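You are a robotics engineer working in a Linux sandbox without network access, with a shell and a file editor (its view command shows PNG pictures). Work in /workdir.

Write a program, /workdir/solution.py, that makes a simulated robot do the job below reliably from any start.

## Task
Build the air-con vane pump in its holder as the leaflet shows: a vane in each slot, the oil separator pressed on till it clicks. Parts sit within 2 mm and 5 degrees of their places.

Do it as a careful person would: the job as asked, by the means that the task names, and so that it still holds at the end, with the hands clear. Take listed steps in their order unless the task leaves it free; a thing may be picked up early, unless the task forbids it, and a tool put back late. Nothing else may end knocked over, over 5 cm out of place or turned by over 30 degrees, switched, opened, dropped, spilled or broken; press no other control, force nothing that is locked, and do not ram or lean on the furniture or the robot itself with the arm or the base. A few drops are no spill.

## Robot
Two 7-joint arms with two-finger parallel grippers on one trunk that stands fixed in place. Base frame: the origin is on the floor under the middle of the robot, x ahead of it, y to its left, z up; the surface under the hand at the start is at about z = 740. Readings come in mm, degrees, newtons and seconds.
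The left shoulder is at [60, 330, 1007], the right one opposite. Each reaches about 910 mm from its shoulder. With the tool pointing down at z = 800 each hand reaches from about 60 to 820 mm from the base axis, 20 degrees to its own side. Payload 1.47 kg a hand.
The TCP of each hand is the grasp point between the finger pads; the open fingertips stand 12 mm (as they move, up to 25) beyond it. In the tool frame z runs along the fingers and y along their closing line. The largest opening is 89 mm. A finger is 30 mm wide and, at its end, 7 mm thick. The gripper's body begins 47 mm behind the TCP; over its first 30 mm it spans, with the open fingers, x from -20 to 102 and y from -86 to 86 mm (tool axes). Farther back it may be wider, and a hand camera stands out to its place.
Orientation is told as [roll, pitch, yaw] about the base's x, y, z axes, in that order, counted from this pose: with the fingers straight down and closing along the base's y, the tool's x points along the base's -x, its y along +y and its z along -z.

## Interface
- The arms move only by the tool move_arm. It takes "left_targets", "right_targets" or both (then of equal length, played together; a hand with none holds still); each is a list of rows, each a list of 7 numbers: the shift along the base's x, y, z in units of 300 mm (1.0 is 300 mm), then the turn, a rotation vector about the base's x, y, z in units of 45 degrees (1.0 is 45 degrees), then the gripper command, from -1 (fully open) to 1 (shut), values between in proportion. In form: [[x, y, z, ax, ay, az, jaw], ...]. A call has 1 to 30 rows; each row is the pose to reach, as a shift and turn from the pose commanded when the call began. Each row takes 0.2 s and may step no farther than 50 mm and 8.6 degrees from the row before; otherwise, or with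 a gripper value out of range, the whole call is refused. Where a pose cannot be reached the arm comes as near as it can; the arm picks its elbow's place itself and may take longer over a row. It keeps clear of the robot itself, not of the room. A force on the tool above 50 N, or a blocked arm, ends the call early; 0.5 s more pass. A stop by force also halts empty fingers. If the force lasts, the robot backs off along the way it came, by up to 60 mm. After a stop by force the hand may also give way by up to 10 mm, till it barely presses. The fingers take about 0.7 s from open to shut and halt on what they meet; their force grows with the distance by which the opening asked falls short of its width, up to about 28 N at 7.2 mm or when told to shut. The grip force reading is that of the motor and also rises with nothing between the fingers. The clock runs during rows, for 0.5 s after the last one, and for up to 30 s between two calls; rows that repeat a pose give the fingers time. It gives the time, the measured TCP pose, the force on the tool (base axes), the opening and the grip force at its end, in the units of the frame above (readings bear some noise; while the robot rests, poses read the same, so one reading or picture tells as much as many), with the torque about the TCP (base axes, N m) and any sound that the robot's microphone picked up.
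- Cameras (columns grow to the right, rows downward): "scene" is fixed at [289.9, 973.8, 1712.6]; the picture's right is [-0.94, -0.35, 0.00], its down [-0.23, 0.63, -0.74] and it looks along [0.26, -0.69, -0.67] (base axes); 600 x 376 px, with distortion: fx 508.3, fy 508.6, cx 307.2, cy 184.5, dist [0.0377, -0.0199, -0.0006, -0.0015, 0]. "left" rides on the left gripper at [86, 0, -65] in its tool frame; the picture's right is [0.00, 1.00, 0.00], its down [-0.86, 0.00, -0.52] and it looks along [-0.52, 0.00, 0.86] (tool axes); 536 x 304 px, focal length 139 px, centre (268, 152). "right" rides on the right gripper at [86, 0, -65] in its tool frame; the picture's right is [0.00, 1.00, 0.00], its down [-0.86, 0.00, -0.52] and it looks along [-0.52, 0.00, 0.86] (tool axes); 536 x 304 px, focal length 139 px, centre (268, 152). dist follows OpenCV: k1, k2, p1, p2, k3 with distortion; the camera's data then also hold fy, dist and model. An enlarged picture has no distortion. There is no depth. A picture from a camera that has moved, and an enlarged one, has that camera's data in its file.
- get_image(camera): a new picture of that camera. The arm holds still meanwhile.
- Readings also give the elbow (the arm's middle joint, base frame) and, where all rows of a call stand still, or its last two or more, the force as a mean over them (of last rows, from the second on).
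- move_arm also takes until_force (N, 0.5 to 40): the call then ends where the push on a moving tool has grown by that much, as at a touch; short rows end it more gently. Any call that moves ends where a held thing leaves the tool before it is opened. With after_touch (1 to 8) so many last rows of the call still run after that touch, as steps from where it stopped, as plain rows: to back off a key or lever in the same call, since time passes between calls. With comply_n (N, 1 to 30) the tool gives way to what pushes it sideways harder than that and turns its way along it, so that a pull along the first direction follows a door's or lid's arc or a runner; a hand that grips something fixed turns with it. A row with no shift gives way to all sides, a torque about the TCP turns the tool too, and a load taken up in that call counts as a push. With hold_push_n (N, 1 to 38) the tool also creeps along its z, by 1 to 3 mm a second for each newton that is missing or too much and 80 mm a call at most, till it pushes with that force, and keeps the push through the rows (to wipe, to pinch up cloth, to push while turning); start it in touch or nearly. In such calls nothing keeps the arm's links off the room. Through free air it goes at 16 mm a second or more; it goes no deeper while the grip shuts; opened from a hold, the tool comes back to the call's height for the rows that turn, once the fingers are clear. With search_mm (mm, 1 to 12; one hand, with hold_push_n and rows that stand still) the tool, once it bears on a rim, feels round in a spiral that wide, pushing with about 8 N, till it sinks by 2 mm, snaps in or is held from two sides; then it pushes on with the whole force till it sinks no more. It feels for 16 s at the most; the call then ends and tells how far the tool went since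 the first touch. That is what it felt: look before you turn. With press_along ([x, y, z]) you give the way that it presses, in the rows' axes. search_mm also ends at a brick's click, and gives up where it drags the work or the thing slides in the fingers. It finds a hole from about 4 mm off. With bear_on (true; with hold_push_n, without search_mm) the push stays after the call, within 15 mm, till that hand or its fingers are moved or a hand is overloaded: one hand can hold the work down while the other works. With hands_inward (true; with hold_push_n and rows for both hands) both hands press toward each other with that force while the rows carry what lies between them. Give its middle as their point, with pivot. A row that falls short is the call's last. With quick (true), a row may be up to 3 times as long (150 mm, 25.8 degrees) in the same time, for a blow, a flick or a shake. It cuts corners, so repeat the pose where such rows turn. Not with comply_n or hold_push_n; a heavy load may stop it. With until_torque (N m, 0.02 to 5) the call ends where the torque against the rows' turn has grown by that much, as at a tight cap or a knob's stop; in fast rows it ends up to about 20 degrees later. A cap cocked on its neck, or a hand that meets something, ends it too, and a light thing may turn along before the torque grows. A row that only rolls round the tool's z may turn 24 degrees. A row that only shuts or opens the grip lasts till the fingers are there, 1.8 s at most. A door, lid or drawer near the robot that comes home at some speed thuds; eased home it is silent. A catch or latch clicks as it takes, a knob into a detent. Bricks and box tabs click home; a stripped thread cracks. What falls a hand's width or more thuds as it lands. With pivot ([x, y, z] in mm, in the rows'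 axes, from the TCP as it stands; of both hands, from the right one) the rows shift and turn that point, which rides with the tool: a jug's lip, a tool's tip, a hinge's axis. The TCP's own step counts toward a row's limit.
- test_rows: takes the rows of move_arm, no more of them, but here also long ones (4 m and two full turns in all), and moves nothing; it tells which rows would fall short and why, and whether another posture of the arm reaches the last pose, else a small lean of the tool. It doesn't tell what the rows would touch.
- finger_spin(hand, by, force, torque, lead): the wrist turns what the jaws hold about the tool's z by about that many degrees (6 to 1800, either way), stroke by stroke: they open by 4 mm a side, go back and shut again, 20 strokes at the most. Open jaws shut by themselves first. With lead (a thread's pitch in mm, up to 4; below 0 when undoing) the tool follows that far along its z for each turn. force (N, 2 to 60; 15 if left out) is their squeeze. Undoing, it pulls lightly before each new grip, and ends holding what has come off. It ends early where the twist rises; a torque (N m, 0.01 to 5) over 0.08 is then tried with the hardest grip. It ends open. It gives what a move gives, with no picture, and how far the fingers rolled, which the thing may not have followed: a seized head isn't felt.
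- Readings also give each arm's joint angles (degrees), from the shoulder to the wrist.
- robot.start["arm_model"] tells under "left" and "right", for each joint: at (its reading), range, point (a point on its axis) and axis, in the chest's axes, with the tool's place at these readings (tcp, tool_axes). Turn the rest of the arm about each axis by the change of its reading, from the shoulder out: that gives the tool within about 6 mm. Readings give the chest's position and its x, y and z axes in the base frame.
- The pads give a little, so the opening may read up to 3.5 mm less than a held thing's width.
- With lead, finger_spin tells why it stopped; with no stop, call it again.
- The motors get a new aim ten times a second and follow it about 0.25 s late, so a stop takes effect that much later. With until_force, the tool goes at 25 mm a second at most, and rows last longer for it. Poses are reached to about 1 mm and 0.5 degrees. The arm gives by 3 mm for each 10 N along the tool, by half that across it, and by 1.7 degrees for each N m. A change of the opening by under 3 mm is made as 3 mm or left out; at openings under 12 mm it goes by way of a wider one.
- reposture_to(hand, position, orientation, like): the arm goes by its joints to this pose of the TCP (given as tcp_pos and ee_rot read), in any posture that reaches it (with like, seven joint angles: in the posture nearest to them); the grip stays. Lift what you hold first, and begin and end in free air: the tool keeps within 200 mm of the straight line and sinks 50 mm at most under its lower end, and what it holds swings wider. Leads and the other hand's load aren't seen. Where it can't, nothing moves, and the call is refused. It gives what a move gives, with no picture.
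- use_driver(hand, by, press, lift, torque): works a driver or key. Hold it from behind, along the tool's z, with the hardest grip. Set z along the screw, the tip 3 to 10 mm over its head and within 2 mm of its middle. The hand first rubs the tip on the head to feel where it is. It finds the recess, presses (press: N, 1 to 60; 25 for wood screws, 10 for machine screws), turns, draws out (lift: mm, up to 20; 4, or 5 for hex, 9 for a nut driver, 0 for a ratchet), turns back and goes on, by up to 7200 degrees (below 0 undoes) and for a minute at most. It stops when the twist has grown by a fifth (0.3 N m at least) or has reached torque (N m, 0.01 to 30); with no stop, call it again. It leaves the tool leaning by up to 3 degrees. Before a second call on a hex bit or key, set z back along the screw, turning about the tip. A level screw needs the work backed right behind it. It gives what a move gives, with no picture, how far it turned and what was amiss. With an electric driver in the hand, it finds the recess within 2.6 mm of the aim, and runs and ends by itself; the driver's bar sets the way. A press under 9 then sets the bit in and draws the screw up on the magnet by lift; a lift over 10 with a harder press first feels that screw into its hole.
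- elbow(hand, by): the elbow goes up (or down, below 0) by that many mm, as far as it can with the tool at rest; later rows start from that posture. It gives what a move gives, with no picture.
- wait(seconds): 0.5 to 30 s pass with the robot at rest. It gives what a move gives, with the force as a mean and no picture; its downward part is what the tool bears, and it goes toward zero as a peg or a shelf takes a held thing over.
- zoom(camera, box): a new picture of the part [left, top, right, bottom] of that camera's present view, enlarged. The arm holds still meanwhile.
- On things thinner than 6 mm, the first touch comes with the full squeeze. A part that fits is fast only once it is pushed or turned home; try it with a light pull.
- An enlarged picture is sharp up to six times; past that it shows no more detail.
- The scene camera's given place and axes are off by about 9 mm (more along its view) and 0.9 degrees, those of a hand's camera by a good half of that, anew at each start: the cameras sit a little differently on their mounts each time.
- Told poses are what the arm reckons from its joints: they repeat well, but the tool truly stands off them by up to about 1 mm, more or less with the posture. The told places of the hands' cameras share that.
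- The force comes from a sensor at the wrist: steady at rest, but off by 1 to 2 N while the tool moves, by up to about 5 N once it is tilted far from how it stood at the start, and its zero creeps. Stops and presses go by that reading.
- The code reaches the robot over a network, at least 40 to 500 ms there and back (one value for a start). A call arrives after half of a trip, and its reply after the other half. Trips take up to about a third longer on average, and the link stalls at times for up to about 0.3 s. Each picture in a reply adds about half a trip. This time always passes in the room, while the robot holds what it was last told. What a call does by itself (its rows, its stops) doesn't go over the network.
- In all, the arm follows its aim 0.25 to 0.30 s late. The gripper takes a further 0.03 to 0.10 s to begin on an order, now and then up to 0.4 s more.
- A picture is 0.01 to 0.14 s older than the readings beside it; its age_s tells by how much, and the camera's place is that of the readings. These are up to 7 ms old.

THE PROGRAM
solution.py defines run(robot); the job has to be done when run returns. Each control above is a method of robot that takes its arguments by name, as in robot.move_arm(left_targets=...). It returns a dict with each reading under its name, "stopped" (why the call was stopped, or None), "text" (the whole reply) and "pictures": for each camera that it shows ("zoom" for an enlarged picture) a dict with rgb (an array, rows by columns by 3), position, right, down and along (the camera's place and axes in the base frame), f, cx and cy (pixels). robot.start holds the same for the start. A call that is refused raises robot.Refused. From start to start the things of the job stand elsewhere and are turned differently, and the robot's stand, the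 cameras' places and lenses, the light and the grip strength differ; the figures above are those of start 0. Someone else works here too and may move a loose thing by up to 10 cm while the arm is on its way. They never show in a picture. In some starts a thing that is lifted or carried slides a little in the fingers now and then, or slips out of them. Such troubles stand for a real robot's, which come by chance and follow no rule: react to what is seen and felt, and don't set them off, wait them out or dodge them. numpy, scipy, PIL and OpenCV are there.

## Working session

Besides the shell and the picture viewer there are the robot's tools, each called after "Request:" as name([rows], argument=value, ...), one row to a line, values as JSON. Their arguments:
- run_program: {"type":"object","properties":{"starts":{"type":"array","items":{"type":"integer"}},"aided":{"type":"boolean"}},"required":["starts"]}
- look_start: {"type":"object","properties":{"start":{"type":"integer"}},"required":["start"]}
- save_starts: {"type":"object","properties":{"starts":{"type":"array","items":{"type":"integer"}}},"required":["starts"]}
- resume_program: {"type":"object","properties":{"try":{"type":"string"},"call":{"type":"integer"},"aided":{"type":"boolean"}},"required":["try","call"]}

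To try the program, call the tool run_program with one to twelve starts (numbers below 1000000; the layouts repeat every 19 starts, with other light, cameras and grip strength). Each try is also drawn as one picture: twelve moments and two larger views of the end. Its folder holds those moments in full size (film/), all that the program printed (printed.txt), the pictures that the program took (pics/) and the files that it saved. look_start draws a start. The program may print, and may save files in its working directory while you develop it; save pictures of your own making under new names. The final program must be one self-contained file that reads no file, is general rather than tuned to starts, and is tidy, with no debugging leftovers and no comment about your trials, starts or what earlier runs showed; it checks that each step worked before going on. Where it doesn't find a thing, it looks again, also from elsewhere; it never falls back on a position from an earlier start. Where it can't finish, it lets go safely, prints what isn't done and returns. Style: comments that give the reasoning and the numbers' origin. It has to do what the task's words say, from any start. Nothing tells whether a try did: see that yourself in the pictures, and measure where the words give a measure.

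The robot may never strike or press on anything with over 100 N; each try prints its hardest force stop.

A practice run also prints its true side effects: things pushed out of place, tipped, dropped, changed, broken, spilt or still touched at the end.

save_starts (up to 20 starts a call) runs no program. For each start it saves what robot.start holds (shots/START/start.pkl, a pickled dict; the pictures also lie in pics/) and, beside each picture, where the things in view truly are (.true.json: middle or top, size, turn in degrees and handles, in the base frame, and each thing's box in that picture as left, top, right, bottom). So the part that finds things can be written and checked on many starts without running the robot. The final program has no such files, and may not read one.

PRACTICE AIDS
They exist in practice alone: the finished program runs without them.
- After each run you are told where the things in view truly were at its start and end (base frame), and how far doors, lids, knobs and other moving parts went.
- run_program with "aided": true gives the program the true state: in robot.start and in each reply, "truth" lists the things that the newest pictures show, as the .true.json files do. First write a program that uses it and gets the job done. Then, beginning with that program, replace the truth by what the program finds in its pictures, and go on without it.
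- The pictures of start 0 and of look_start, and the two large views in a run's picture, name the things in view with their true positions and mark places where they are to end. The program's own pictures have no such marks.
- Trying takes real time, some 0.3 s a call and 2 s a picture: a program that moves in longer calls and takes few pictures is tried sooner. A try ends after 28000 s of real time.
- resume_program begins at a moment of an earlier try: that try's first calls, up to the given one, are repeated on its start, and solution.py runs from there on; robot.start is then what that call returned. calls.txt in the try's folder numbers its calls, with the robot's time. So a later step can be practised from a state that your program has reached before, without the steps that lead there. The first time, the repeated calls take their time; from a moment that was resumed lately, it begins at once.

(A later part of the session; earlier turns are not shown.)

```bash
cd /workdir && grep -n -v "calib\|press \|patch" runs/015_start64/log.txt | cut -c1-200 | sed -n '40,110p'
```

```text
65:[348s c177 v35] measure rotor [ 613.32 -179.23  750.83] [-0.   -0.   47.94] 0.53
66:[362s c185 v35] gripped rotor 13.70 14 [ 0.4 -0.2  0.1]
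67:[364s c186 v35] lifted 13.70 [ 0.3 -0.5 -5.3] [ 0.09  0.04 -0.01]
68:[368s c189 v36] in hand [-0.3  -0.02 -0.08 -0.09  0.21  0.  ] 0.56 13.70 [ 0.2 -0.4 -4.8]
69:[368s c189 v36] free [ 0.34  0.44 -1.63 -0.41 -0.   -0.58] 0.78
70:[377s c192 v37] pump [-0.94  0.02  0.02  0.    0.    0.82] 0.75
71:[385s c196 v37] down [ 0.64 -0.06  0.64  0.09 -0.3   0.06] [-1.   0.1  0.7] [-0.13  0.08 -0.01] short 0.64
72:[392s c201 v38] pump [-0.03 -0.36  0.12  0.    0.    0.19] 0.81
73:[392s c201 v38] inspect rotor [-0.04 -0.03 -0.36 -0.09  0.12 -0.65] 0.62
74:[392s c201 v38] plan vane 1 right [-6.    0.   48.75] 0.00 16 4
75:[409s c205 v39] measure vane 1 [ 547.23 -159.61  751.95] [-0.14 -0.65 89.98] 0.78
76:[418s c210 v39] gripped vane 1 4.00 4 [ 0.4 -0.4  0.3]
77:[420s c211 v39] lifted 4.00 [ 0.2 -0.2  0.1] [0.04 0.01 0.  ]
78:[424s c214 v40] in hand [-0.8  -0.04 -0.08 -0.1   0.03 -0.  ] 0.82 4.00 [ 0.4 -0.5  0.1]
79:[424s c214 v40] ends [1.   0.98]
80:[429s c217 v41] pump [ 0.35  0.55  0.08  0.    0.   -0.3 ] 0.77
81:[429s c217 v41] rotor [ 0.    0.02  0.   -0.   -0.    0.36] 0.59
82:[435s c221 v41] down [ 0.78 -0.15 16.24  0.06 -0.22 -0.  ] [ 0.1 -0.5 -0.1] [ 0.09  0.01 -0.01] short 0.24
83:[437s c222 v41] inward 0.10
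84:[438s c223 v41] inward -1.62
85:[445s c228 v42] pump [-0.03 -0.17  0.07  0.    0.    0.23] 0.73
86:[445s c228 v42] rotor [ 0.01  0.03  0.   -0.   -0.    0.02] 0.70
87:[445s c228 v42] inspect vane 1 [ 0.03 -0.04 25.42  0.   -0.01 -0.  ] 0.56
88:[445s c228 v42] TROUBLE the vane 1 stands proud
89:[451s c232 v43] measure vane 1 [596.24 -75.36 823.52] [ 0.    0.   98.07] 0.53
90:[451s c232 v43] plan vane 1 right [-9.    0.   48.75] 0.00 18 4
91:[464s c235 v44] measure vane 1 [595.58 -77.56 823.56] [ 0.    0.   98.88] 0.57
92:[477s c243 v44] gripped vane 1 0.00 4 [ 0.5 -0.3  0.1]
93:[478s c244 v44] TROUBLE the fingers didn't shut on the vane 1
94:[485s c249 v45] measure vane 1 [595.38 -74.24 823.86] [ 0.   0.  97.8] 0.53
95:[485s c249 v45] plan vane 1 right [-9.    0.   48.75] 0.00 18 4
96:[498s c252 v46] measure vane 1 [595.46 -77.82 824.09] [  0.     0.   100.14] 0.54
97:[511s c260 v46] gripped vane 1 0.00 4 [ 0.8 -0.7  0.2]
98:[513s c261 v46] TROUBLE the fingers didn't shut on the vane 1
99:[520s c266 v47] measure vane 1 [595.4  -74.1  824.51] [ 0.    0.   97.39] 0.57
100:[520s c266 v47] plan vane 1 right [-9.    0.   48.75] 0.00 18 4
101:[534s c269 v48] measure vane 1 [595.34 -78.15 824.62] [ 0.    0.   99.99] 0.60
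102:[546s c277 v48] gripped vane 1 0.00 4 [ 0.7 -0.5  0. ]
103:[548s c278 v48] TROUBLE the fingers didn't shut on the vane 1
104:[555s c283 v49] measure vane 1 [595.1  -71.59 824.67] [ 0.    0.   99.92] 0.57
105:[555s c283 v49] plan vane 1 right [-12.     0.    48.75] 0.00 18 4
106:[566s c286 v50] measure vane 1 [595.69 -78.16 824.8 ] [ 0.    0.   99.31] 0.52
107:[566s c286 v50] TROUBLE the vane 1 has moved
108:[573s c290 v51] measure vane 1 [595.43 -75.62 824.71] [ 0.    0.   97.04] 0.56
109:[573s c290 v51] plan vane 1 right [-9.    0.   48.75] 0.00 18 4
110:[586s c293 v52] measure vane 1 [595.3  -78.25 824.98] [  0.     0.   100.36] 0.49
111:[599s c301 v52] gripped vane 1 0.00 4 [ 0.8 -0.4  0. ]
112:[600s c302 v52] TROUBLE the fingers didn't shut on the vane 1
113:[607s c307 v53] measure vane 1 [594.58 -74.6  825.37] [  0.     0.   101.78] 0.53
114:[607s c307 v53] plan vane 1 right [-9.    0.   48.75] 0.00 18 4
115:[621s c310 v54] measure vane 1 [595.41 -78.58 825.5 ] [  0.     0.   100.65] 0.45
116:[630s c315 v54] gripped vane 1 0.00 4 [ 0.6 -0.3  0.3]
117:[632s c316 v54] TROUBLE the fingers didn't shut on the vane 1
118:[639s c321 v55] measure vane 1 [595.78 -74.43 825.59] [ 0.    0.   99.67] 0.56
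119:[639s c321 v55] plan vane 1 right [-9.    0.   48.75] 0.00 18 4
120:[653s c324 v56] measure vane 1 [595.9  -79.02 825.91] [ 0.    0.   99.07] 0.57
121:[666s c332 v56] gripped vane 1 0.00 4 [ 0.6 -0.9 -0.4]
122:[667s c333 v56] TROUBLE the fingers didn't shut on the vane 1
123:[674s c334 v56] end; cpu 115.36 elbow min y -407.00
```

```bash
cd /workdir && grep -n -v "calib\|press \|patch" runs/015_start69/log.txt | cut -c1-200 | tail -22; echo; grep -n -v "calib\|press \|patch" runs/015_start70/log.txt | cut -c1-200 | tail -50
```

```text
61:[262s c166 v32] down [ 0.03 -0.63  0.11  0.09  0.13 -0.04] [-1.  -0.1  0.9] [-0.14 -0.07  0.02] short 0.11
62:[268s c171 v33] pump [ 0.31 -0.65 -0.06  0.    0.   -0.55] 0.79
63:[268s c171 v33] inspect cylinder [ 0.11 -0.04 -0.19 -0.02 -0.27 -0.12] 0.88
64:[278s c176 v34] measure rotor [733.21 204.76 752.14] [-0.    0.   12.79] 0.60
65:[278s c176 v34] plan rotor left [  1.77  -1.77 105.01] 8.00 0 14
66:[289s c179 v35] measure rotor [734.3  205.77 752.1 ] [ 0.    0.   12.74] 0.62
67:[299s c187 v35] gripped rotor 14.00 14 [-0.4 -0.6 -0.3]
68:[301s c188 v35] lifted 14.00 [ 0.  -0.2 -5.4] [ 0.02 -0.01  0.  ]
69:[306s c191 v36] in hand [-0.25 -0.14 -0.02 -0.3   0.03 -1.1 ] 0.70 14.00 [ 0.  -0.2 -5. ]
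70:[306s c191 v36] free [-0.5   0.26  0.21 -0.62  0.   -1.12] 0.62
71:[310s c194 v37] pump [ 1.92  1.76  0.01  0.    0.   -0.58] 0.67
72:[316s c198 v37] down [-0.07 -0.13  1.14 -0.19  0.08 -0.1 ] [-3.   0.4  1.3] [0.09 0.02 0.02] short 1.14
73:[322s c203 v38] pump [ 0.02  0.05 -0.    0.    0.   -0.09] 0.65
74:[322s c203 v38] inspect rotor [ 0.01  0.07  0.3   0.1  -0.03  2.86] 0.53
75:[322s c203 v38] plan vane 1 left [-6.    0.   48.75] 0.00 24 4
76:[336s c206 v39] measure vane 1 [548.33 -59.56 752.08] [ 0.62  0.4  89.01] 0.84
77:[345s c214 v39] gripped vane 1 4.00 4 [ 0.  -0.2  0.3]
78:[347s c215 v39]    # move_arm stopped in row 5 (left hand): the held thing left the tool; the commanded pose is now the measured one
79:[347s c215 v39] lifted 0.00 [ 0.2 -0.4  0.3] [0.05 0.03 0.  ]
80:[347s c215 v39] TROUBLE the vane 1 has slipped out of the fingers
81:[348s c216 v39] Traceback (most recent call last): |   File "solution.py", line 1931, in run |     _run(_Rob(robot)) |     ~~~~^^^^^^^^^^^^^ |   File "solution.py", line 1876, in run |     job.buil
82:[348s c216 v39] end; cpu 54.39 elbow min y -363.10

155:[579s c373 v66] measure rear plate [ 633.46 -140.51  751.92] [  0.     0.   173.09] 0.77
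156:[579s c373 v66] plan rear plate right [ 6.36  6.36 38.45] 0.00 0 32
157:[585s c376 v67] measure rear plate [ 634.08 -141.63  752.02] [  0.    -0.   173.38] 0.70
158:[595s c384 v67] gripped rear plate 30.80 32 [-0.5 -0.4  0. ]
159:[596s c385 v67] lifted 30.80 [-0.3 -0.2 -2.6] [ 0.01 -0.02  0.01]
160:[600s c388 v68] in hand [-0.18  0.97  0.11 -0.28  0.24 -0.33] 0.61 30.80 [-0.3  0.  -2.5]
161:[600s c388 v68] free [-0.3   1.04  0.4  -0.65  0.21 -0.27] 0.64
162:[602s c390 v69] pump [ 0.59 -1.1   0.06  0.    0.   -0.32] 0.55
163:[602s c390 v69] rotor [ 0.12 -0.11  0.    0.   -0.   -0.09] 0.54
164:[608s c395 v69] down [ 0.31 -0.09  0.39 -0.16  0.2  -0.05] [-2.9 -2.1  2.1] [ 0.01 -0.12  0.06] short 0.39
165:[614s c400 v70] pump [ 0.45 -0.03  0.02  0.    0.    0.08] 0.40
166:[614s c400 v70] rotor [-0. -0.  0.  0. -0. -0.] 0.34
167:[614s c400 v70] inspect rear plate [-0.02 -0.07 -0.04  0.15 -0.03 -0.03] 0.74
168:[615s c402 v71] pump [ 0.16 -0.09  0.01  0.    0.    0.08] 0.44
169:[615s c402 v71] rotor [ 0. -0.  0.  0. -0. -0.] 0.24
170:[615s c402 v71] inspect rear plate [-0.13 -0.04 -0.03  0.14 -0.02 -0.18] 0.73
171:[620s c405 v72] measure oil separator [ 391.35 -105.47  772.56] [ 95.38 123.74  34.97] 0.66
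172:[620s c405 v72] plan oil separator left [-0.15  7.47  0.06] 147.96 0 40
173:[628s c407 v72]    # move_arm left hand out of reach, approached as far as the arm can: row 21 (row 21: the arm would meet the other arm; short by 20.0 mm and 0.0 degrees)
174:[628s c407 v72] TROUBLE the left arm didn't get there: it fell short
175:[640s c414 v73] measure oil separator [ 390.97 -105.14  772.48] [ 95.46 123.73  34.49] 0.69
176:[640s c414 v73] plan oil separator left [-0.21  7.42  0.03] 148.19 0 40
177:[648s c417 v73]    # move_arm left hand out of reach, approached as far as the arm can: row 20 (row 20: the arm would meet the other arm; short by 19.0 mm and 0.0 degrees)
178:[648s c417 v73] TROUBLE the left arm didn't get there: it fell short
179:[658s c423 v74] measure oil separator [ 391.04 -105.13  772.47] [ 95.5  123.87  34.67] 0.71
180:[658s c423 v74] plan oil separator left [-0.16  7.42  0.02] 148.21 0 40
181:[667s c426 v74]    # move_arm left hand out of reach, approached as far as the arm can: row 20 (row 20: the arm would meet the other arm; short by 19.0 mm and 0.0 degrees)
182:[667s c426 v74] TROUBLE the left arm didn't get there: it fell short
183:[678s c432 v75] measure oil separator [ 391.04 -105.26  772.46] [ 95.47 123.76  34.64] 0.71
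184:[678s c432 v75] plan oil separator left [-0.18  7.43  0.03] 148.15 0 40
185:[687s c435 v75]    # move_arm left hand out of reach, approached as far as the arm can: row 20 (row 20: the arm would meet the other arm; short by 20.0 mm and 0.0 degrees)
186:[687s c435 v75] TROUBLE the left arm didn't get there: it fell short
187:[697s c441 v76] measure oil separator [ 390.93 -105.15  772.66] [ 95.45 123.81  34.62] 0.68
188:[697s c441 v76] plan oil separator left [-0.18  7.43  0.03] 148.18 0 40
189:[705s c444 v76]    # move_arm left hand out of reach, approached as far as the arm can: row 20 (row 20: the arm would meet the other arm; short by 20.0 mm and 0.0 degrees)
190:[705s c444 v76] TROUBLE the left arm didn't get there: it fell short
191:[715s c450 v77] measure oil separator [ 391.02 -105.18  772.61] [ 95.47 123.81  34.68] 0.72
192:[715s c450 v77] plan oil separator left [-0.17  7.43  0.03] 148.17 0 40
193:[723s c453 v77]    # move_arm left hand out of reach, approached as far as the arm can: row 21 (row 21: the arm would meet the other arm; short by 20.0 mm and 0.0 degrees)
194:[723s c453 v77] TROUBLE the left arm didn't get there: it fell short
195:[733s c459 v78] measure oil separator [ 390.91 -105.18  772.46] [ 95.65 123.72  34.71] 0.69
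196:[733s c459 v78] plan oil separator left [-0.15  7.43  0.03] 148.18 0 40
197:[742s c462 v78]    # move_arm left hand out of reach, approached as far as the arm can: row 21 (row 21: the arm would meet the other arm; short by 20.0 mm and 0.0 degrees)
198:[742s c462 v78] TROUBLE the left arm didn't get there: it fell short
199:[752s c468 v79] measure oil separator [ 390.85 -105.17  772.51] [ 95.68 123.72  34.71] 0.70
200:[752s c468 v79] plan oil separator left [-0.15  7.42  0.03] 148.19 0 40
201:[760s c471 v79]    # move_arm left hand out of reach, approached as far as the arm can: row 20 (row 20: the arm would meet the other arm; short by 20.0 mm and 0.0 degrees)
202:[760s c471 v79] TROUBLE the left arm didn't get there: it fell short
203:[761s c472 v79]    # reposture_to stopped (left hand): the arm was blocked (hand on the other arm); the commanded pose is now the measured one
204:[765s c473 v79] end; cpu 117.49 elbow min y -367.10
```

```bash
cd /workdir && python3 dev/show.py runs/015_start64 41 42 43 44 c2 && cat dev/show.py | head -60
```

```text
Traceback (most recent call last):
  File "/workdir/dev/show.py", line 3, in <module>
    d=glob.glob(f'/workdir/runs/{sys.argv[1]}*')[0]
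      ~~~~~~~~~~~~~~~~~~~~~~~~~~~~~~~~~~~~~~~~~~^^^
IndexError: list index out of range
```

```bash
cd /workdir && python3 dev/show.py 015_start64 41 42 43 44 c2; cat dev/show.py; cat src/b_vision.py src/d_find.py
```

```text
"""show.py run_dir v1 v2 ... : overlays of the last fit(s) of those views -> dev/a.png"""
exec(open('/workdir/dev/off.py').read())
d=glob.glob(f'/workdir/runs/{sys.argv[1]}*')[0]
L=pickle.load(open(d+'/log.pkl','rb'))
ids=[];raw=False;cols=4;k=1
for a in sys.argv[2:]:
    if a=='raw': raw=True
    elif a[0]=='c': cols=int(a[1:])
    elif a[0]=='k': k=int(a[1:])
    elif '-' in a: ids+=range(int(a.split('-')[0]),int(a.split('-')[1])+1)
    else: ids.append(int(a))
ims=[]
for i in ids:
    if i>=len(L): break
    e=L[i];v=mkview(e);im=cv2.resize(v.rgb,None,fx=k,fy=k,interpolation=cv2.INTER_CUBIC)
    if not raw:
        last={}
        for f in e['fits']:
            n=f['before'][0][0]
            if n not in last or len(e['fits'])<8 or f['share']>last[n]['share']: last[n]=f
        if len(e['fits'])>=8: last={0:max(last.values(),key=lambda f:f['share'])}
        for f,c in zip(last.values(),[(0,255,0),(0,200,255),(255,255,0),(255,0,255)]):
            mv=f['after']@inverse(f['before'][0][1])
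            ts=[Thing('',globals()[n],mv@p) for n,p in f['before']];os_=[Thing('',globals()[n],p) for n,p in f['others']]
            for t in ts:
                ed=visible_edges(v,t,[*ts,*os_])
                for p in v.project(apply(t.pose,ed[:,:3])):
                    cv2.circle(im,tuple(np.round((p+.5)*k*16-8).astype(int)),10,c,-1,cv2.LINE_AA,4)
    cv2.putText(im,str(i),(4,16),0,.55,(255,255,0),2);ims.append(im)
mont(ims,'/workdir/dev/a.png',cols,min(1,1700/(536*k*cols)))


# ------------------------------------------------------------------------------------------------
# Measuring poses in pictures
# ------------------------------------------------------------------------------------------------

# A hand camera's nominal place on the tool; its true place is measured at the start.
NOMINAL_MOUNT = pose([86.3, 0, -64.6], rot([0, -31.15, 0]) @ rot([0, 0, 90]))
PICTURE, FOCAL = np.array([536.0, 304.0]), 138.8
# Nothing but the camera's own housing is nearer to it than this.
OWN_HOUSING = 45.0
RAY_STEPS = np.cumsum(np.minimum(0.9 * 1.13 ** np.arange(52), 3.0))

# ln(R/G) and ln(G/B) of the things in view, counted from grey; shade hardly changes them.
GREY, BRASS, WOOD, RED = range(4)
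COLOURS = np.array([[0.0, 0.0], [0.15, 0.53], [0.13, 0.245], [0.555, 0.145]], np.float32)


def tints(rgb):
    tone = np.log(cv2.GaussianBlur(rgb.astype(np.float32), (0, 0), 0.8) + 8)
    return tone[..., :2] - tone[..., 1:]


class View:
    """A picture of a hand camera, with the tool's pose and opening at that moment."""

    def __init__(self, picture, arm):
        self.rgb, self.f = picture["rgb"], picture["f"]
        self.centre = np.array([picture["cx"], picture["cy"]]) - 0.5
        self.arm, self.gap = arm, arm.gap
        # The camera's axes are told more finely than the tool's angles.
        axes = Rotation.from_matrix(np.c_[picture["right"], picture["down"], picture["along"]])
        self.tool = pose(arm.tool[:3, 3], axes.as_matrix() @ NOMINAL_MOUNT[:3, :3].T)
        # On a log scale an edge is as strong in the shade as in the light.
        self.tone = np.log(cv2.GaussianBlur(self.rgb.astype(np.float32), (0, 0), 0.7) + 25)
        self.slopes = [cv2.Sobel(self.tone, cv2.CV_32F, *order) / 8 for order in ((1, 0), (0, 1))]
        self.grain = max(float(np.median(np.linalg.norm(self.slopes[0], axis=2))), 0.006)
        self.edge_maps = {}

    def camera(self):
        return self.tool @ self.arm.mount

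    def pixels(self, seen):
        """Columns and rows of points that are given in the camera's frame."""
        return self.centre + self.f * seen[..., :2] / np.maximum(seen[..., 2:], 1.0)

    def project(self, points):
        return self.pixels(apply(inverse(self.camera()), points))

    def on_level(self, pixels, height):
        """Where the rays through these pixels meet a level plane."""
        camera, slopes = self.camera(), (np.asarray(pixels, float) - self.centre) / self.f
        rays = np.concatenate([slopes, np.ones_like(slopes[..., :1])], axis=-1) @ camera[:3, :3].T
        return camera[:3, 3] + rays * (height - camera[2, 3]) / np.minimum(rays[..., 2:], -0.05)

    def outline(self, things):
        """Mask of the pixels that these things cover."""
        mask = np.zeros(self.rgb.shape[:2], np.uint8)
        for thing in things:
            for solid in thing.shape.solids:
                seen = apply(inverse(self.camera()) @ thing.pose, solid.edges(3)[:, :3])
                pixels = self.pixels(seen[seen[:, 2] > OWN_HOUSING])
                if len(pixels):
                    cv2.fillConvexPoly(mask, cv2.convexHull(np.round(pixels).astype(np.int32)), 1)
        return mask > 0

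    def colours(self):
        """For each pixel the nearest of the COLOURS."""
        tint = tints(self.rgb) - self.arm.cast
        return np.linalg.norm(tint[:, :, None] - COLOURS, axis=3).argmin(axis=2)

    def inside(self, pixels, border=4):
        return ((pixels > border) & (pixels < PICTURE - 1 - border)).all(axis=-1)

    def edge_map(self, tolerance):
        """For eight directions: whether an edge of that direction lies near each pixel."""
        if tolerance not in self.edge_maps:
            across = [heading(22.5 * k) for k in range(8)]
            slope = np.array([np.linalg.norm(self.slopes[0] * n[0] + self.slopes[1] * n[1], axis=2)
                              for n in across], np.float32)
            strength = slope ** 2 / (slope ** 2 + (5 * self.grain) ** 2) * (slope / (slope.max(axis=0) + 1e-6)) ** 6
            self.edge_maps[tolerance] = ndimage.gaussian_filter(
                ndimage.maximum_filter(strength, (1, tolerance, tolerance)), (0, tolerance / 3, tolerance / 3))
        return self.edge_maps[tolerance]

    def nearest_edges(self, pixels, normals, reach):
        """Looks along each normal for the picture's edge: how far off it is, and how clear."""
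        steps = np.arange(-reach - 2, reach + 2.01, 0.5)
        line = pixels[:, None] + steps[None, :, None] * normals[:, None]
        along = normals[:, None, ::-1] * [1, -1]
        profile = 0
        for aside in (-1.5, 0, 1.5):
            where = (line + aside * along).astype(np.float32)
            profile = profile + cv2.remap(self.tone, where[..., 0], where[..., 1], cv2.INTER_LINEAR,
                                          borderMode=cv2.BORDER_REPLICATE)
        slope = np.linalg.norm(ndimage.gaussian_filter1d(profile, 1.2, axis=1, order=1), axis=2) * 2 / 3
        clear = slope ** 2 / (slope ** 2 + (4 * self.grain) ** 2)
        peak = np.zeros(slope.shape, bool)
        peak[:, 3:-3] = (slope[:, 3:-3] >= slope[:, 2:-4]) & (slope[:, 3:-3] > slope[:, 4:-2])
        merit = peak * clear * slope ** 0.3 * np.exp(-0.5 * (steps / reach) ** 2)
        row, best = np.arange(len(pixels)), np.clip(merit.argmax(axis=1), 1, len(steps) - 2)
        before, at, after = (slope[row, best + k] for k in (-1, 0, 1))
        offset = steps[best] + np.clip(0.25 * (before - after) / np.minimum(before - 2 * at + after, -1e-9), -0.5, 0.5)
        return offset, peak[row, best] * clear[row, best]


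def hidden(eye, points, things):
    """Which of the points can't be seen from the eye: each ray is walked through the solids."""
    result = np.zeros(len(points), bool)
    if not len(points):
        return result
    rays = points[:, None] + unit(eye - points)[:, None] * RAY_STEPS[None, :, None]
    rays[RAY_STEPS > np.linalg.norm(eye - points, axis=1)[:, None] - OWN_HOUSING] = 1e4
    for thing in things:
        near = (np.linalg.norm(rays - thing.middle(), axis=2) < thing.shape.size + 2) & ~result[:, None]
        if near.any():
            result[np.nonzero(near)[0][thing.distance(rays[near]) < -0.3]] = True
    return result


def visible_edges(view, thing, others=(), kind="all", most=700):
    """The thing's edges, in its own frame, that the view should show."""
    eye = view.camera()[:3, 3]
    edges = thing.shape.edges(apply(inverse(thing.pose), eye), kind)
    edges = edges[::1 + len(edges) // most]
    edges = edges[view.inside(view.project(apply(thing.pose, edges[:, :3])))]
    blockers = [thing, gripper(view.tool, view.gap), *(other for other in others if other is not thing)]
    return edges[~hidden(eye, apply(thing.pose, edges[:, :3]), blockers)]


def edge_normals(view, seen_from, edges):
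    pixels = view.pixels(apply(seen_from, edges[:, :3]))
    along = unit(view.pixels(apply(seen_from, edges[:, :3] + 0.1 * edges[:, 3:])) - pixels)
    return pixels, along[:, ::-1] * [1, -1]


def edge_score(view, frame, edges, shifts, tolerance):
    """For each shift of the frame: the sum of the picture's edge strength along these edges."""
    if not len(edges):
        return np.zeros(len(shifts))
    normals = edge_normals(view, inverse(view.camera()) @ frame, edges)[1]
    direction = np.round(np.degrees(np.arctan2(normals[:, 1], normals[:, 0])) / 22.5).astype(int) % 8
    pixels = view.project(apply(frame, edges[:, :3])[None] + shifts[:, None])
    column, row = np.moveaxis(np.clip(np.round(pixels), 0, PICTURE - 1).astype(int), -1, 0)
    return (view.edge_map(tolerance)[direction, row, column] * view.inside(pixels)).sum(axis=1)


def scan(views, shape, frames, span, others=(), kind="plain", step=1.5, plane=((1, 0, 0), (0, 1, 0))):
    """Slides each frame over a square, level unless another plane is given. Gives (score, best
    place) for each, best first."""
    ticks = np.arange(-(span // step), span // step + 1) * step
    shifts = np.array(list(itertools.product(ticks, ticks))) @ np.array(plane, float)
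    found = []
    for frame in frames:
        total, count = np.zeros(len(shifts)), 0
        for view in views:
            edges = visible_edges(view, Thing("", shape, frame), others, kind, most=300)
            scale = view.f / length(apply(frame, shape.middle) - view.camera()[:3, 3])
            total += edge_score(view, frame, edges, shifts, 1 + 2 * max(1, int(round(0.6 * step * scale))))
            count += len(edges)
        found.append((total.max() / (count + 10), shifted(frame, shifts[total.argmax()])))
    return sorted(found, key=lambda entry: -entry[0])


def best_turn(views, shape, frame, others=()):
    """The frame, turned about its z till the shape's marks lie on edges."""
    if not shape.period:
        return frame
    turns = [frame @ spun(angle) for angle in np.arange(0, shape.period, 2.5)]
    return scan(views, shape, turns, 0, others, "marks", step=1.0)[0][1]


def fit_edges(terms, sigma, reaches):
    """Least squares on the distances between model edges and picture edges.

    Each term is (view, edges, function from the unknowns to the model's pose in the camera's
    frame). The unknowns start at 0 and are expected within sigma. The search for edges narrows
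    by `reaches` (pixels). Gives the unknowns and the share of the edges that the pictures confirm."""
    sigma = np.array(sigma, float)
    x, free = np.zeros(len(sigma)), np.nonzero(sigma)[0]
    terms = [term for term in terms if len(term[1]) > 5]
    if not terms:
        return x, 0.0
    for reach in reaches:
        found = []
        for view, edges, place in terms:
            pixels, normals = edge_normals(view, place(x), edges)
            offset, clear = view.nearest_edges(pixels, normals, reach)
            found.append((pixels + offset[:, None] * normals, normals, clear * view.inside(pixels)))
        clear = np.concatenate([entry[2] for entry in found])

        def misses(values):
            return np.concatenate([((view.pixels(apply(place(values), edges[:, :3])) - goal) * normals).sum(axis=1)
                                   for (view, edges, place), (goal, normals, _) in zip(terms, found)])

        miss = misses(x)
        slopes = np.zeros((len(miss), len(free)))
        for column, index in enumerate(free):
            slopes[:, column] = (misses(x + 0.01 * np.eye(len(x))[index]) - miss) / 0.01
        for _ in range(4):
            # Neighbouring samples err alike, so each counts only in part against the expectation.
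            weight = 0.3 * clear / (1 + (miss / (0.4 * reach)) ** 2) ** 2
            step = -np.linalg.solve(slopes.T @ (slopes * weight[:, None]) + np.diag(sigma[free] ** -2),
                                    slopes.T @ (weight * miss) + x[free] / sigma[free] ** 2)
            x[free] += step
            miss = miss + slopes @ step
    return x, float(np.mean(clear * (np.abs(miss) < 1.0)))


def refine(views, things, sigma, others=(), reaches=(6, 4, 3, 2, 1.5, 1.5), axes=None):
    """Moves the things, as one body, onto their edges. sigma holds three shifts and three turns,
    along `axes` (the base's unless given). Gives the first thing's new pose and the confirmed share."""
    first, axes = things[0], np.eye(3) if axes is None else axes

    def moved(x):
        return nudged(first.pose, np.r_[axes @ x[:3], axes @ x[3:]], first.shape.middle)

    terms = []
    for view, thing in itertools.product(views, things):
        edges = visible_edges(view, thing, {*others, *things})
        edges = moved_edges(inverse(first.pose) @ thing.pose, edges)
        terms.append((view, edges, lambda x, to_camera=inverse(view.camera()): to_camera @ moved(x)))
    x, share = fit_edges(terms, sigma, reaches)
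    return moved(x), share


def confirmed(view, frame, edges):
    """The share of these edges that the picture shows just where they should be."""
    if not len(edges):
        return 0.0
    pixels, normals = edge_normals(view, inverse(view.camera()) @ frame, edges)
    offset, clear = view.nearest_edges(pixels, normals, 2)
    return float(np.mean(clear * (np.abs(offset) < 2)))


# ------------------------------------------------------------------------------------------------
# Recognising loose parts
# ------------------------------------------------------------------------------------------------

# The turns from upright in which each part can lie at rest. The separator can also lie on its
# nipple and shoulder.
RESTING = {PIN: [(90, 0, 0), (0, 0, 0)], CYLINDER: [(0, 0, 0)], ROTOR: [(0, 0, 0), (90, 0, 0)],
           VANE: [(90, 0, 0), (0, 90, 0), (0, 0, 0)], PLATE: [(0, 0, 0)],
           SEPARATOR: [(0, 0, 0), (90, 0, 0), (148, 0, 0)]}
SMALL = (PIN, VANE)


def tilt_of(frame):
    return angle_between(frame[:3, 2], UP)


def patches(mask, least):
    """The mask's connected patches of at least so many pixels, largest first."""
    labels, count = ndimage.label(cv2.morphologyEx(mask.astype(np.uint8), cv2.MORPH_OPEN, np.ones((2, 2))))
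    sizes = np.bincount(labels.ravel(), minlength=count + 1)[1:]
    return [labels == 1 + index for index in np.argsort(-sizes) if sizes[index] >= least]


def board_outline(views, height):
    """Middle, sorted side lengths and heading of the short side of the red board, or None."""
    points = []
    for view in views:
        for patch in patches(view.colours() == RED, 300)[:3]:
            points.append(view.on_level(np.argwhere(patch)[:, ::-1], height)[:, :2])
    if not points:
        return None
    points = np.vstack(points)
    points = points[np.linalg.norm(points - np.median(points, axis=0), axis=1) < 480]
    if not len(points):
        return None
    middle, sides, angle = cv2.minAreaRect(points.astype(np.float32))
    return np.r_[middle, height], np.sort(sides), wrapped(angle + 90 * (sides[0] > sides[1]), 180)


def laid_down(shape, axes, point, height):
    """Pose of a shape with these axes whose middle is over the point and which rests at that height."""
    place = point - axes @ shape.middle
    return pose([place[0], place[1], height - (shape.points @ axes[2]).min()], axes)


def resting_poses(things, shape, view, pixel):
    """The ways in which the shape could lie where the view shows something at this pixel."""
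    eye = view.camera()[:3, 3]
    behind = first_hits(things, eye, unit(view.on_level(pixel, 0) - eye))
    spot = view.on_level(pixel, behind[2] + (4 if shape in SMALL else 20))
    radius = 0.9 * shape.middle[2] if shape in SMALL else shape.solids[0].radius
    ring = np.array([heading(angle) for angle in range(0, 360, 15)])
    grounds = first_hits(things, spot + max(radius, 16) * ring + 20 * UP, -UP)[:, 2]
    levels = {round(level) for level in np.percentile(grounds, (15, 50, 85), method="nearest")}
    options = []
    for turn in RESTING[shape]:
        yaws = range(0, 180 if shape in SMALL else 360, 15) if any(turn) or shape is VANE else [0]
        options += [(rot([0, 0, yaw]) @ rot(turn), level) for yaw in yaws for level in levels]
    # A part may also lean on a step, which then lies between one and two radii from its low side.
    if shape in SMALL:
        for way, step, low in zip(ring, grounds - np.roll(grounds, 12), np.roll(grounds, 12)):
            if 3 < step < 1.2 * radius:
                lean = np.degrees(np.arcsin(step / (1.7 * radius)))
                options.append((rot([0, 0, bearing(way) + 90]) @ rot([90 - lean, 0, 0]), low))
    elif shape is not ROTOR and 3 < np.ptp(grounds):
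        step = min(np.ptp(grounds), BOARD_Z - TABLE_Z)
        uphill = unit((np.minimum(grounds, grounds.min() + step) - grounds.min()) @ ring)
        options.append((rot(np.degrees(np.arcsin(step / (1.35 * radius))) * np.cross(uphill, UP)), grounds.min()))
    frames = []
    for axes, level in options:
        frame = laid_down(shape, axes, spot, level)
        # Mostly the top faces stand out: the bright sides mirror the board.
        seen_at = (apply(frame, shape.middle)[2] + apply(frame, shape.points)[:, 2].max()) / 2
        frames.append(laid_down(shape, axes, view.on_level(pixel, seen_at), level))
    return frames


def fit_loose(views, part, others, room):
    """Fits the part from its rough pose; gives the share of its edges that are confirmed."""
    shape = part.shape
    part.pose = best_turn(views, shape, part.pose, others)
    part.pose, share = refine(views, [part], [4, 4, 2, 5, 5, 5], others, reaches=(10, 7, 5, 3, 2))
    # One picture tells height and tilt poorly. But nothing leans by only a few degrees on a flat
    # top, and the part has to bear on what is under it.
    upward = part.pose[2, :3]
    flats = [UP, unit(upward * [1, 1, 0])] if shape is not VANE else [*np.eye(3), *-np.eye(3)]
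    flat = max(flats, key=lambda candidate: candidate @ upward)
    is_flat = angle_between(flat, upward) < (7 if shape in SMALL else 3.5)
    if is_flat:
        part.pose = nudged(part.pose, np.r_[0, 0, 0, swing(part.pose[:3, :3] @ flat, UP)], shape.middle)
    points = part.points()[::3]
    afloat = (points[:, 2] - first_hits(others + room, points + 2 * UP, -UP)[:, 2]).min()
    if abs(afloat) < 5:
        ray = part.middle() - views[0].camera()[:3, 3]
        part.pose = shifted(part.pose, -afloat * ray / ray[2])
    part.pose = best_turn(views, shape, part.pose, others)
    part.pose, share = refine(views, [part], [2, 2, 0.3, 0, 0, 3] if is_flat else [2, 2, 0.7, 2, 2, 2], others)
    return share


def recognise(view, pixel, shapes, things, room):
    """Which of the shapes lies at this pixel: (merit, thing), or None. The merit is the confirmed
    share of its edges, lessened as far as the colours disagree with its outline."""
    colours = view.colours()
    free = ~view.outline([*things, gripper(view.tool, view.gap)])
    best = None
    for shape in shapes:
        own = colours == (BRASS if shape is SEPARATOR else GREY)
        frames = resting_poses(things + room, shape, view, pixel)
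        for _, frame in scan([view], shape, frames, 0.4 * shape.size + 6, things, step=2.0)[:3]:
            thing = Thing("", shape, frame)
            share = fit_loose([view], thing, things, room)
            covered = view.outline([thing]) & free
            if covered.sum() < 0.4 * view.outline([thing]).sum() + 1:
                continue
            around = ndimage.binary_dilation(covered, iterations=12) & ~ndimage.binary_dilation(covered, iterations=3)
            spill = (own & around & free).sum() / max((around & free).sum(), 1)
            merit = share * min(own[covered].mean() / 0.35, 1) * (1 - spill)
            if best is None or merit > best[0]:
                best = merit, thing
    return best
```

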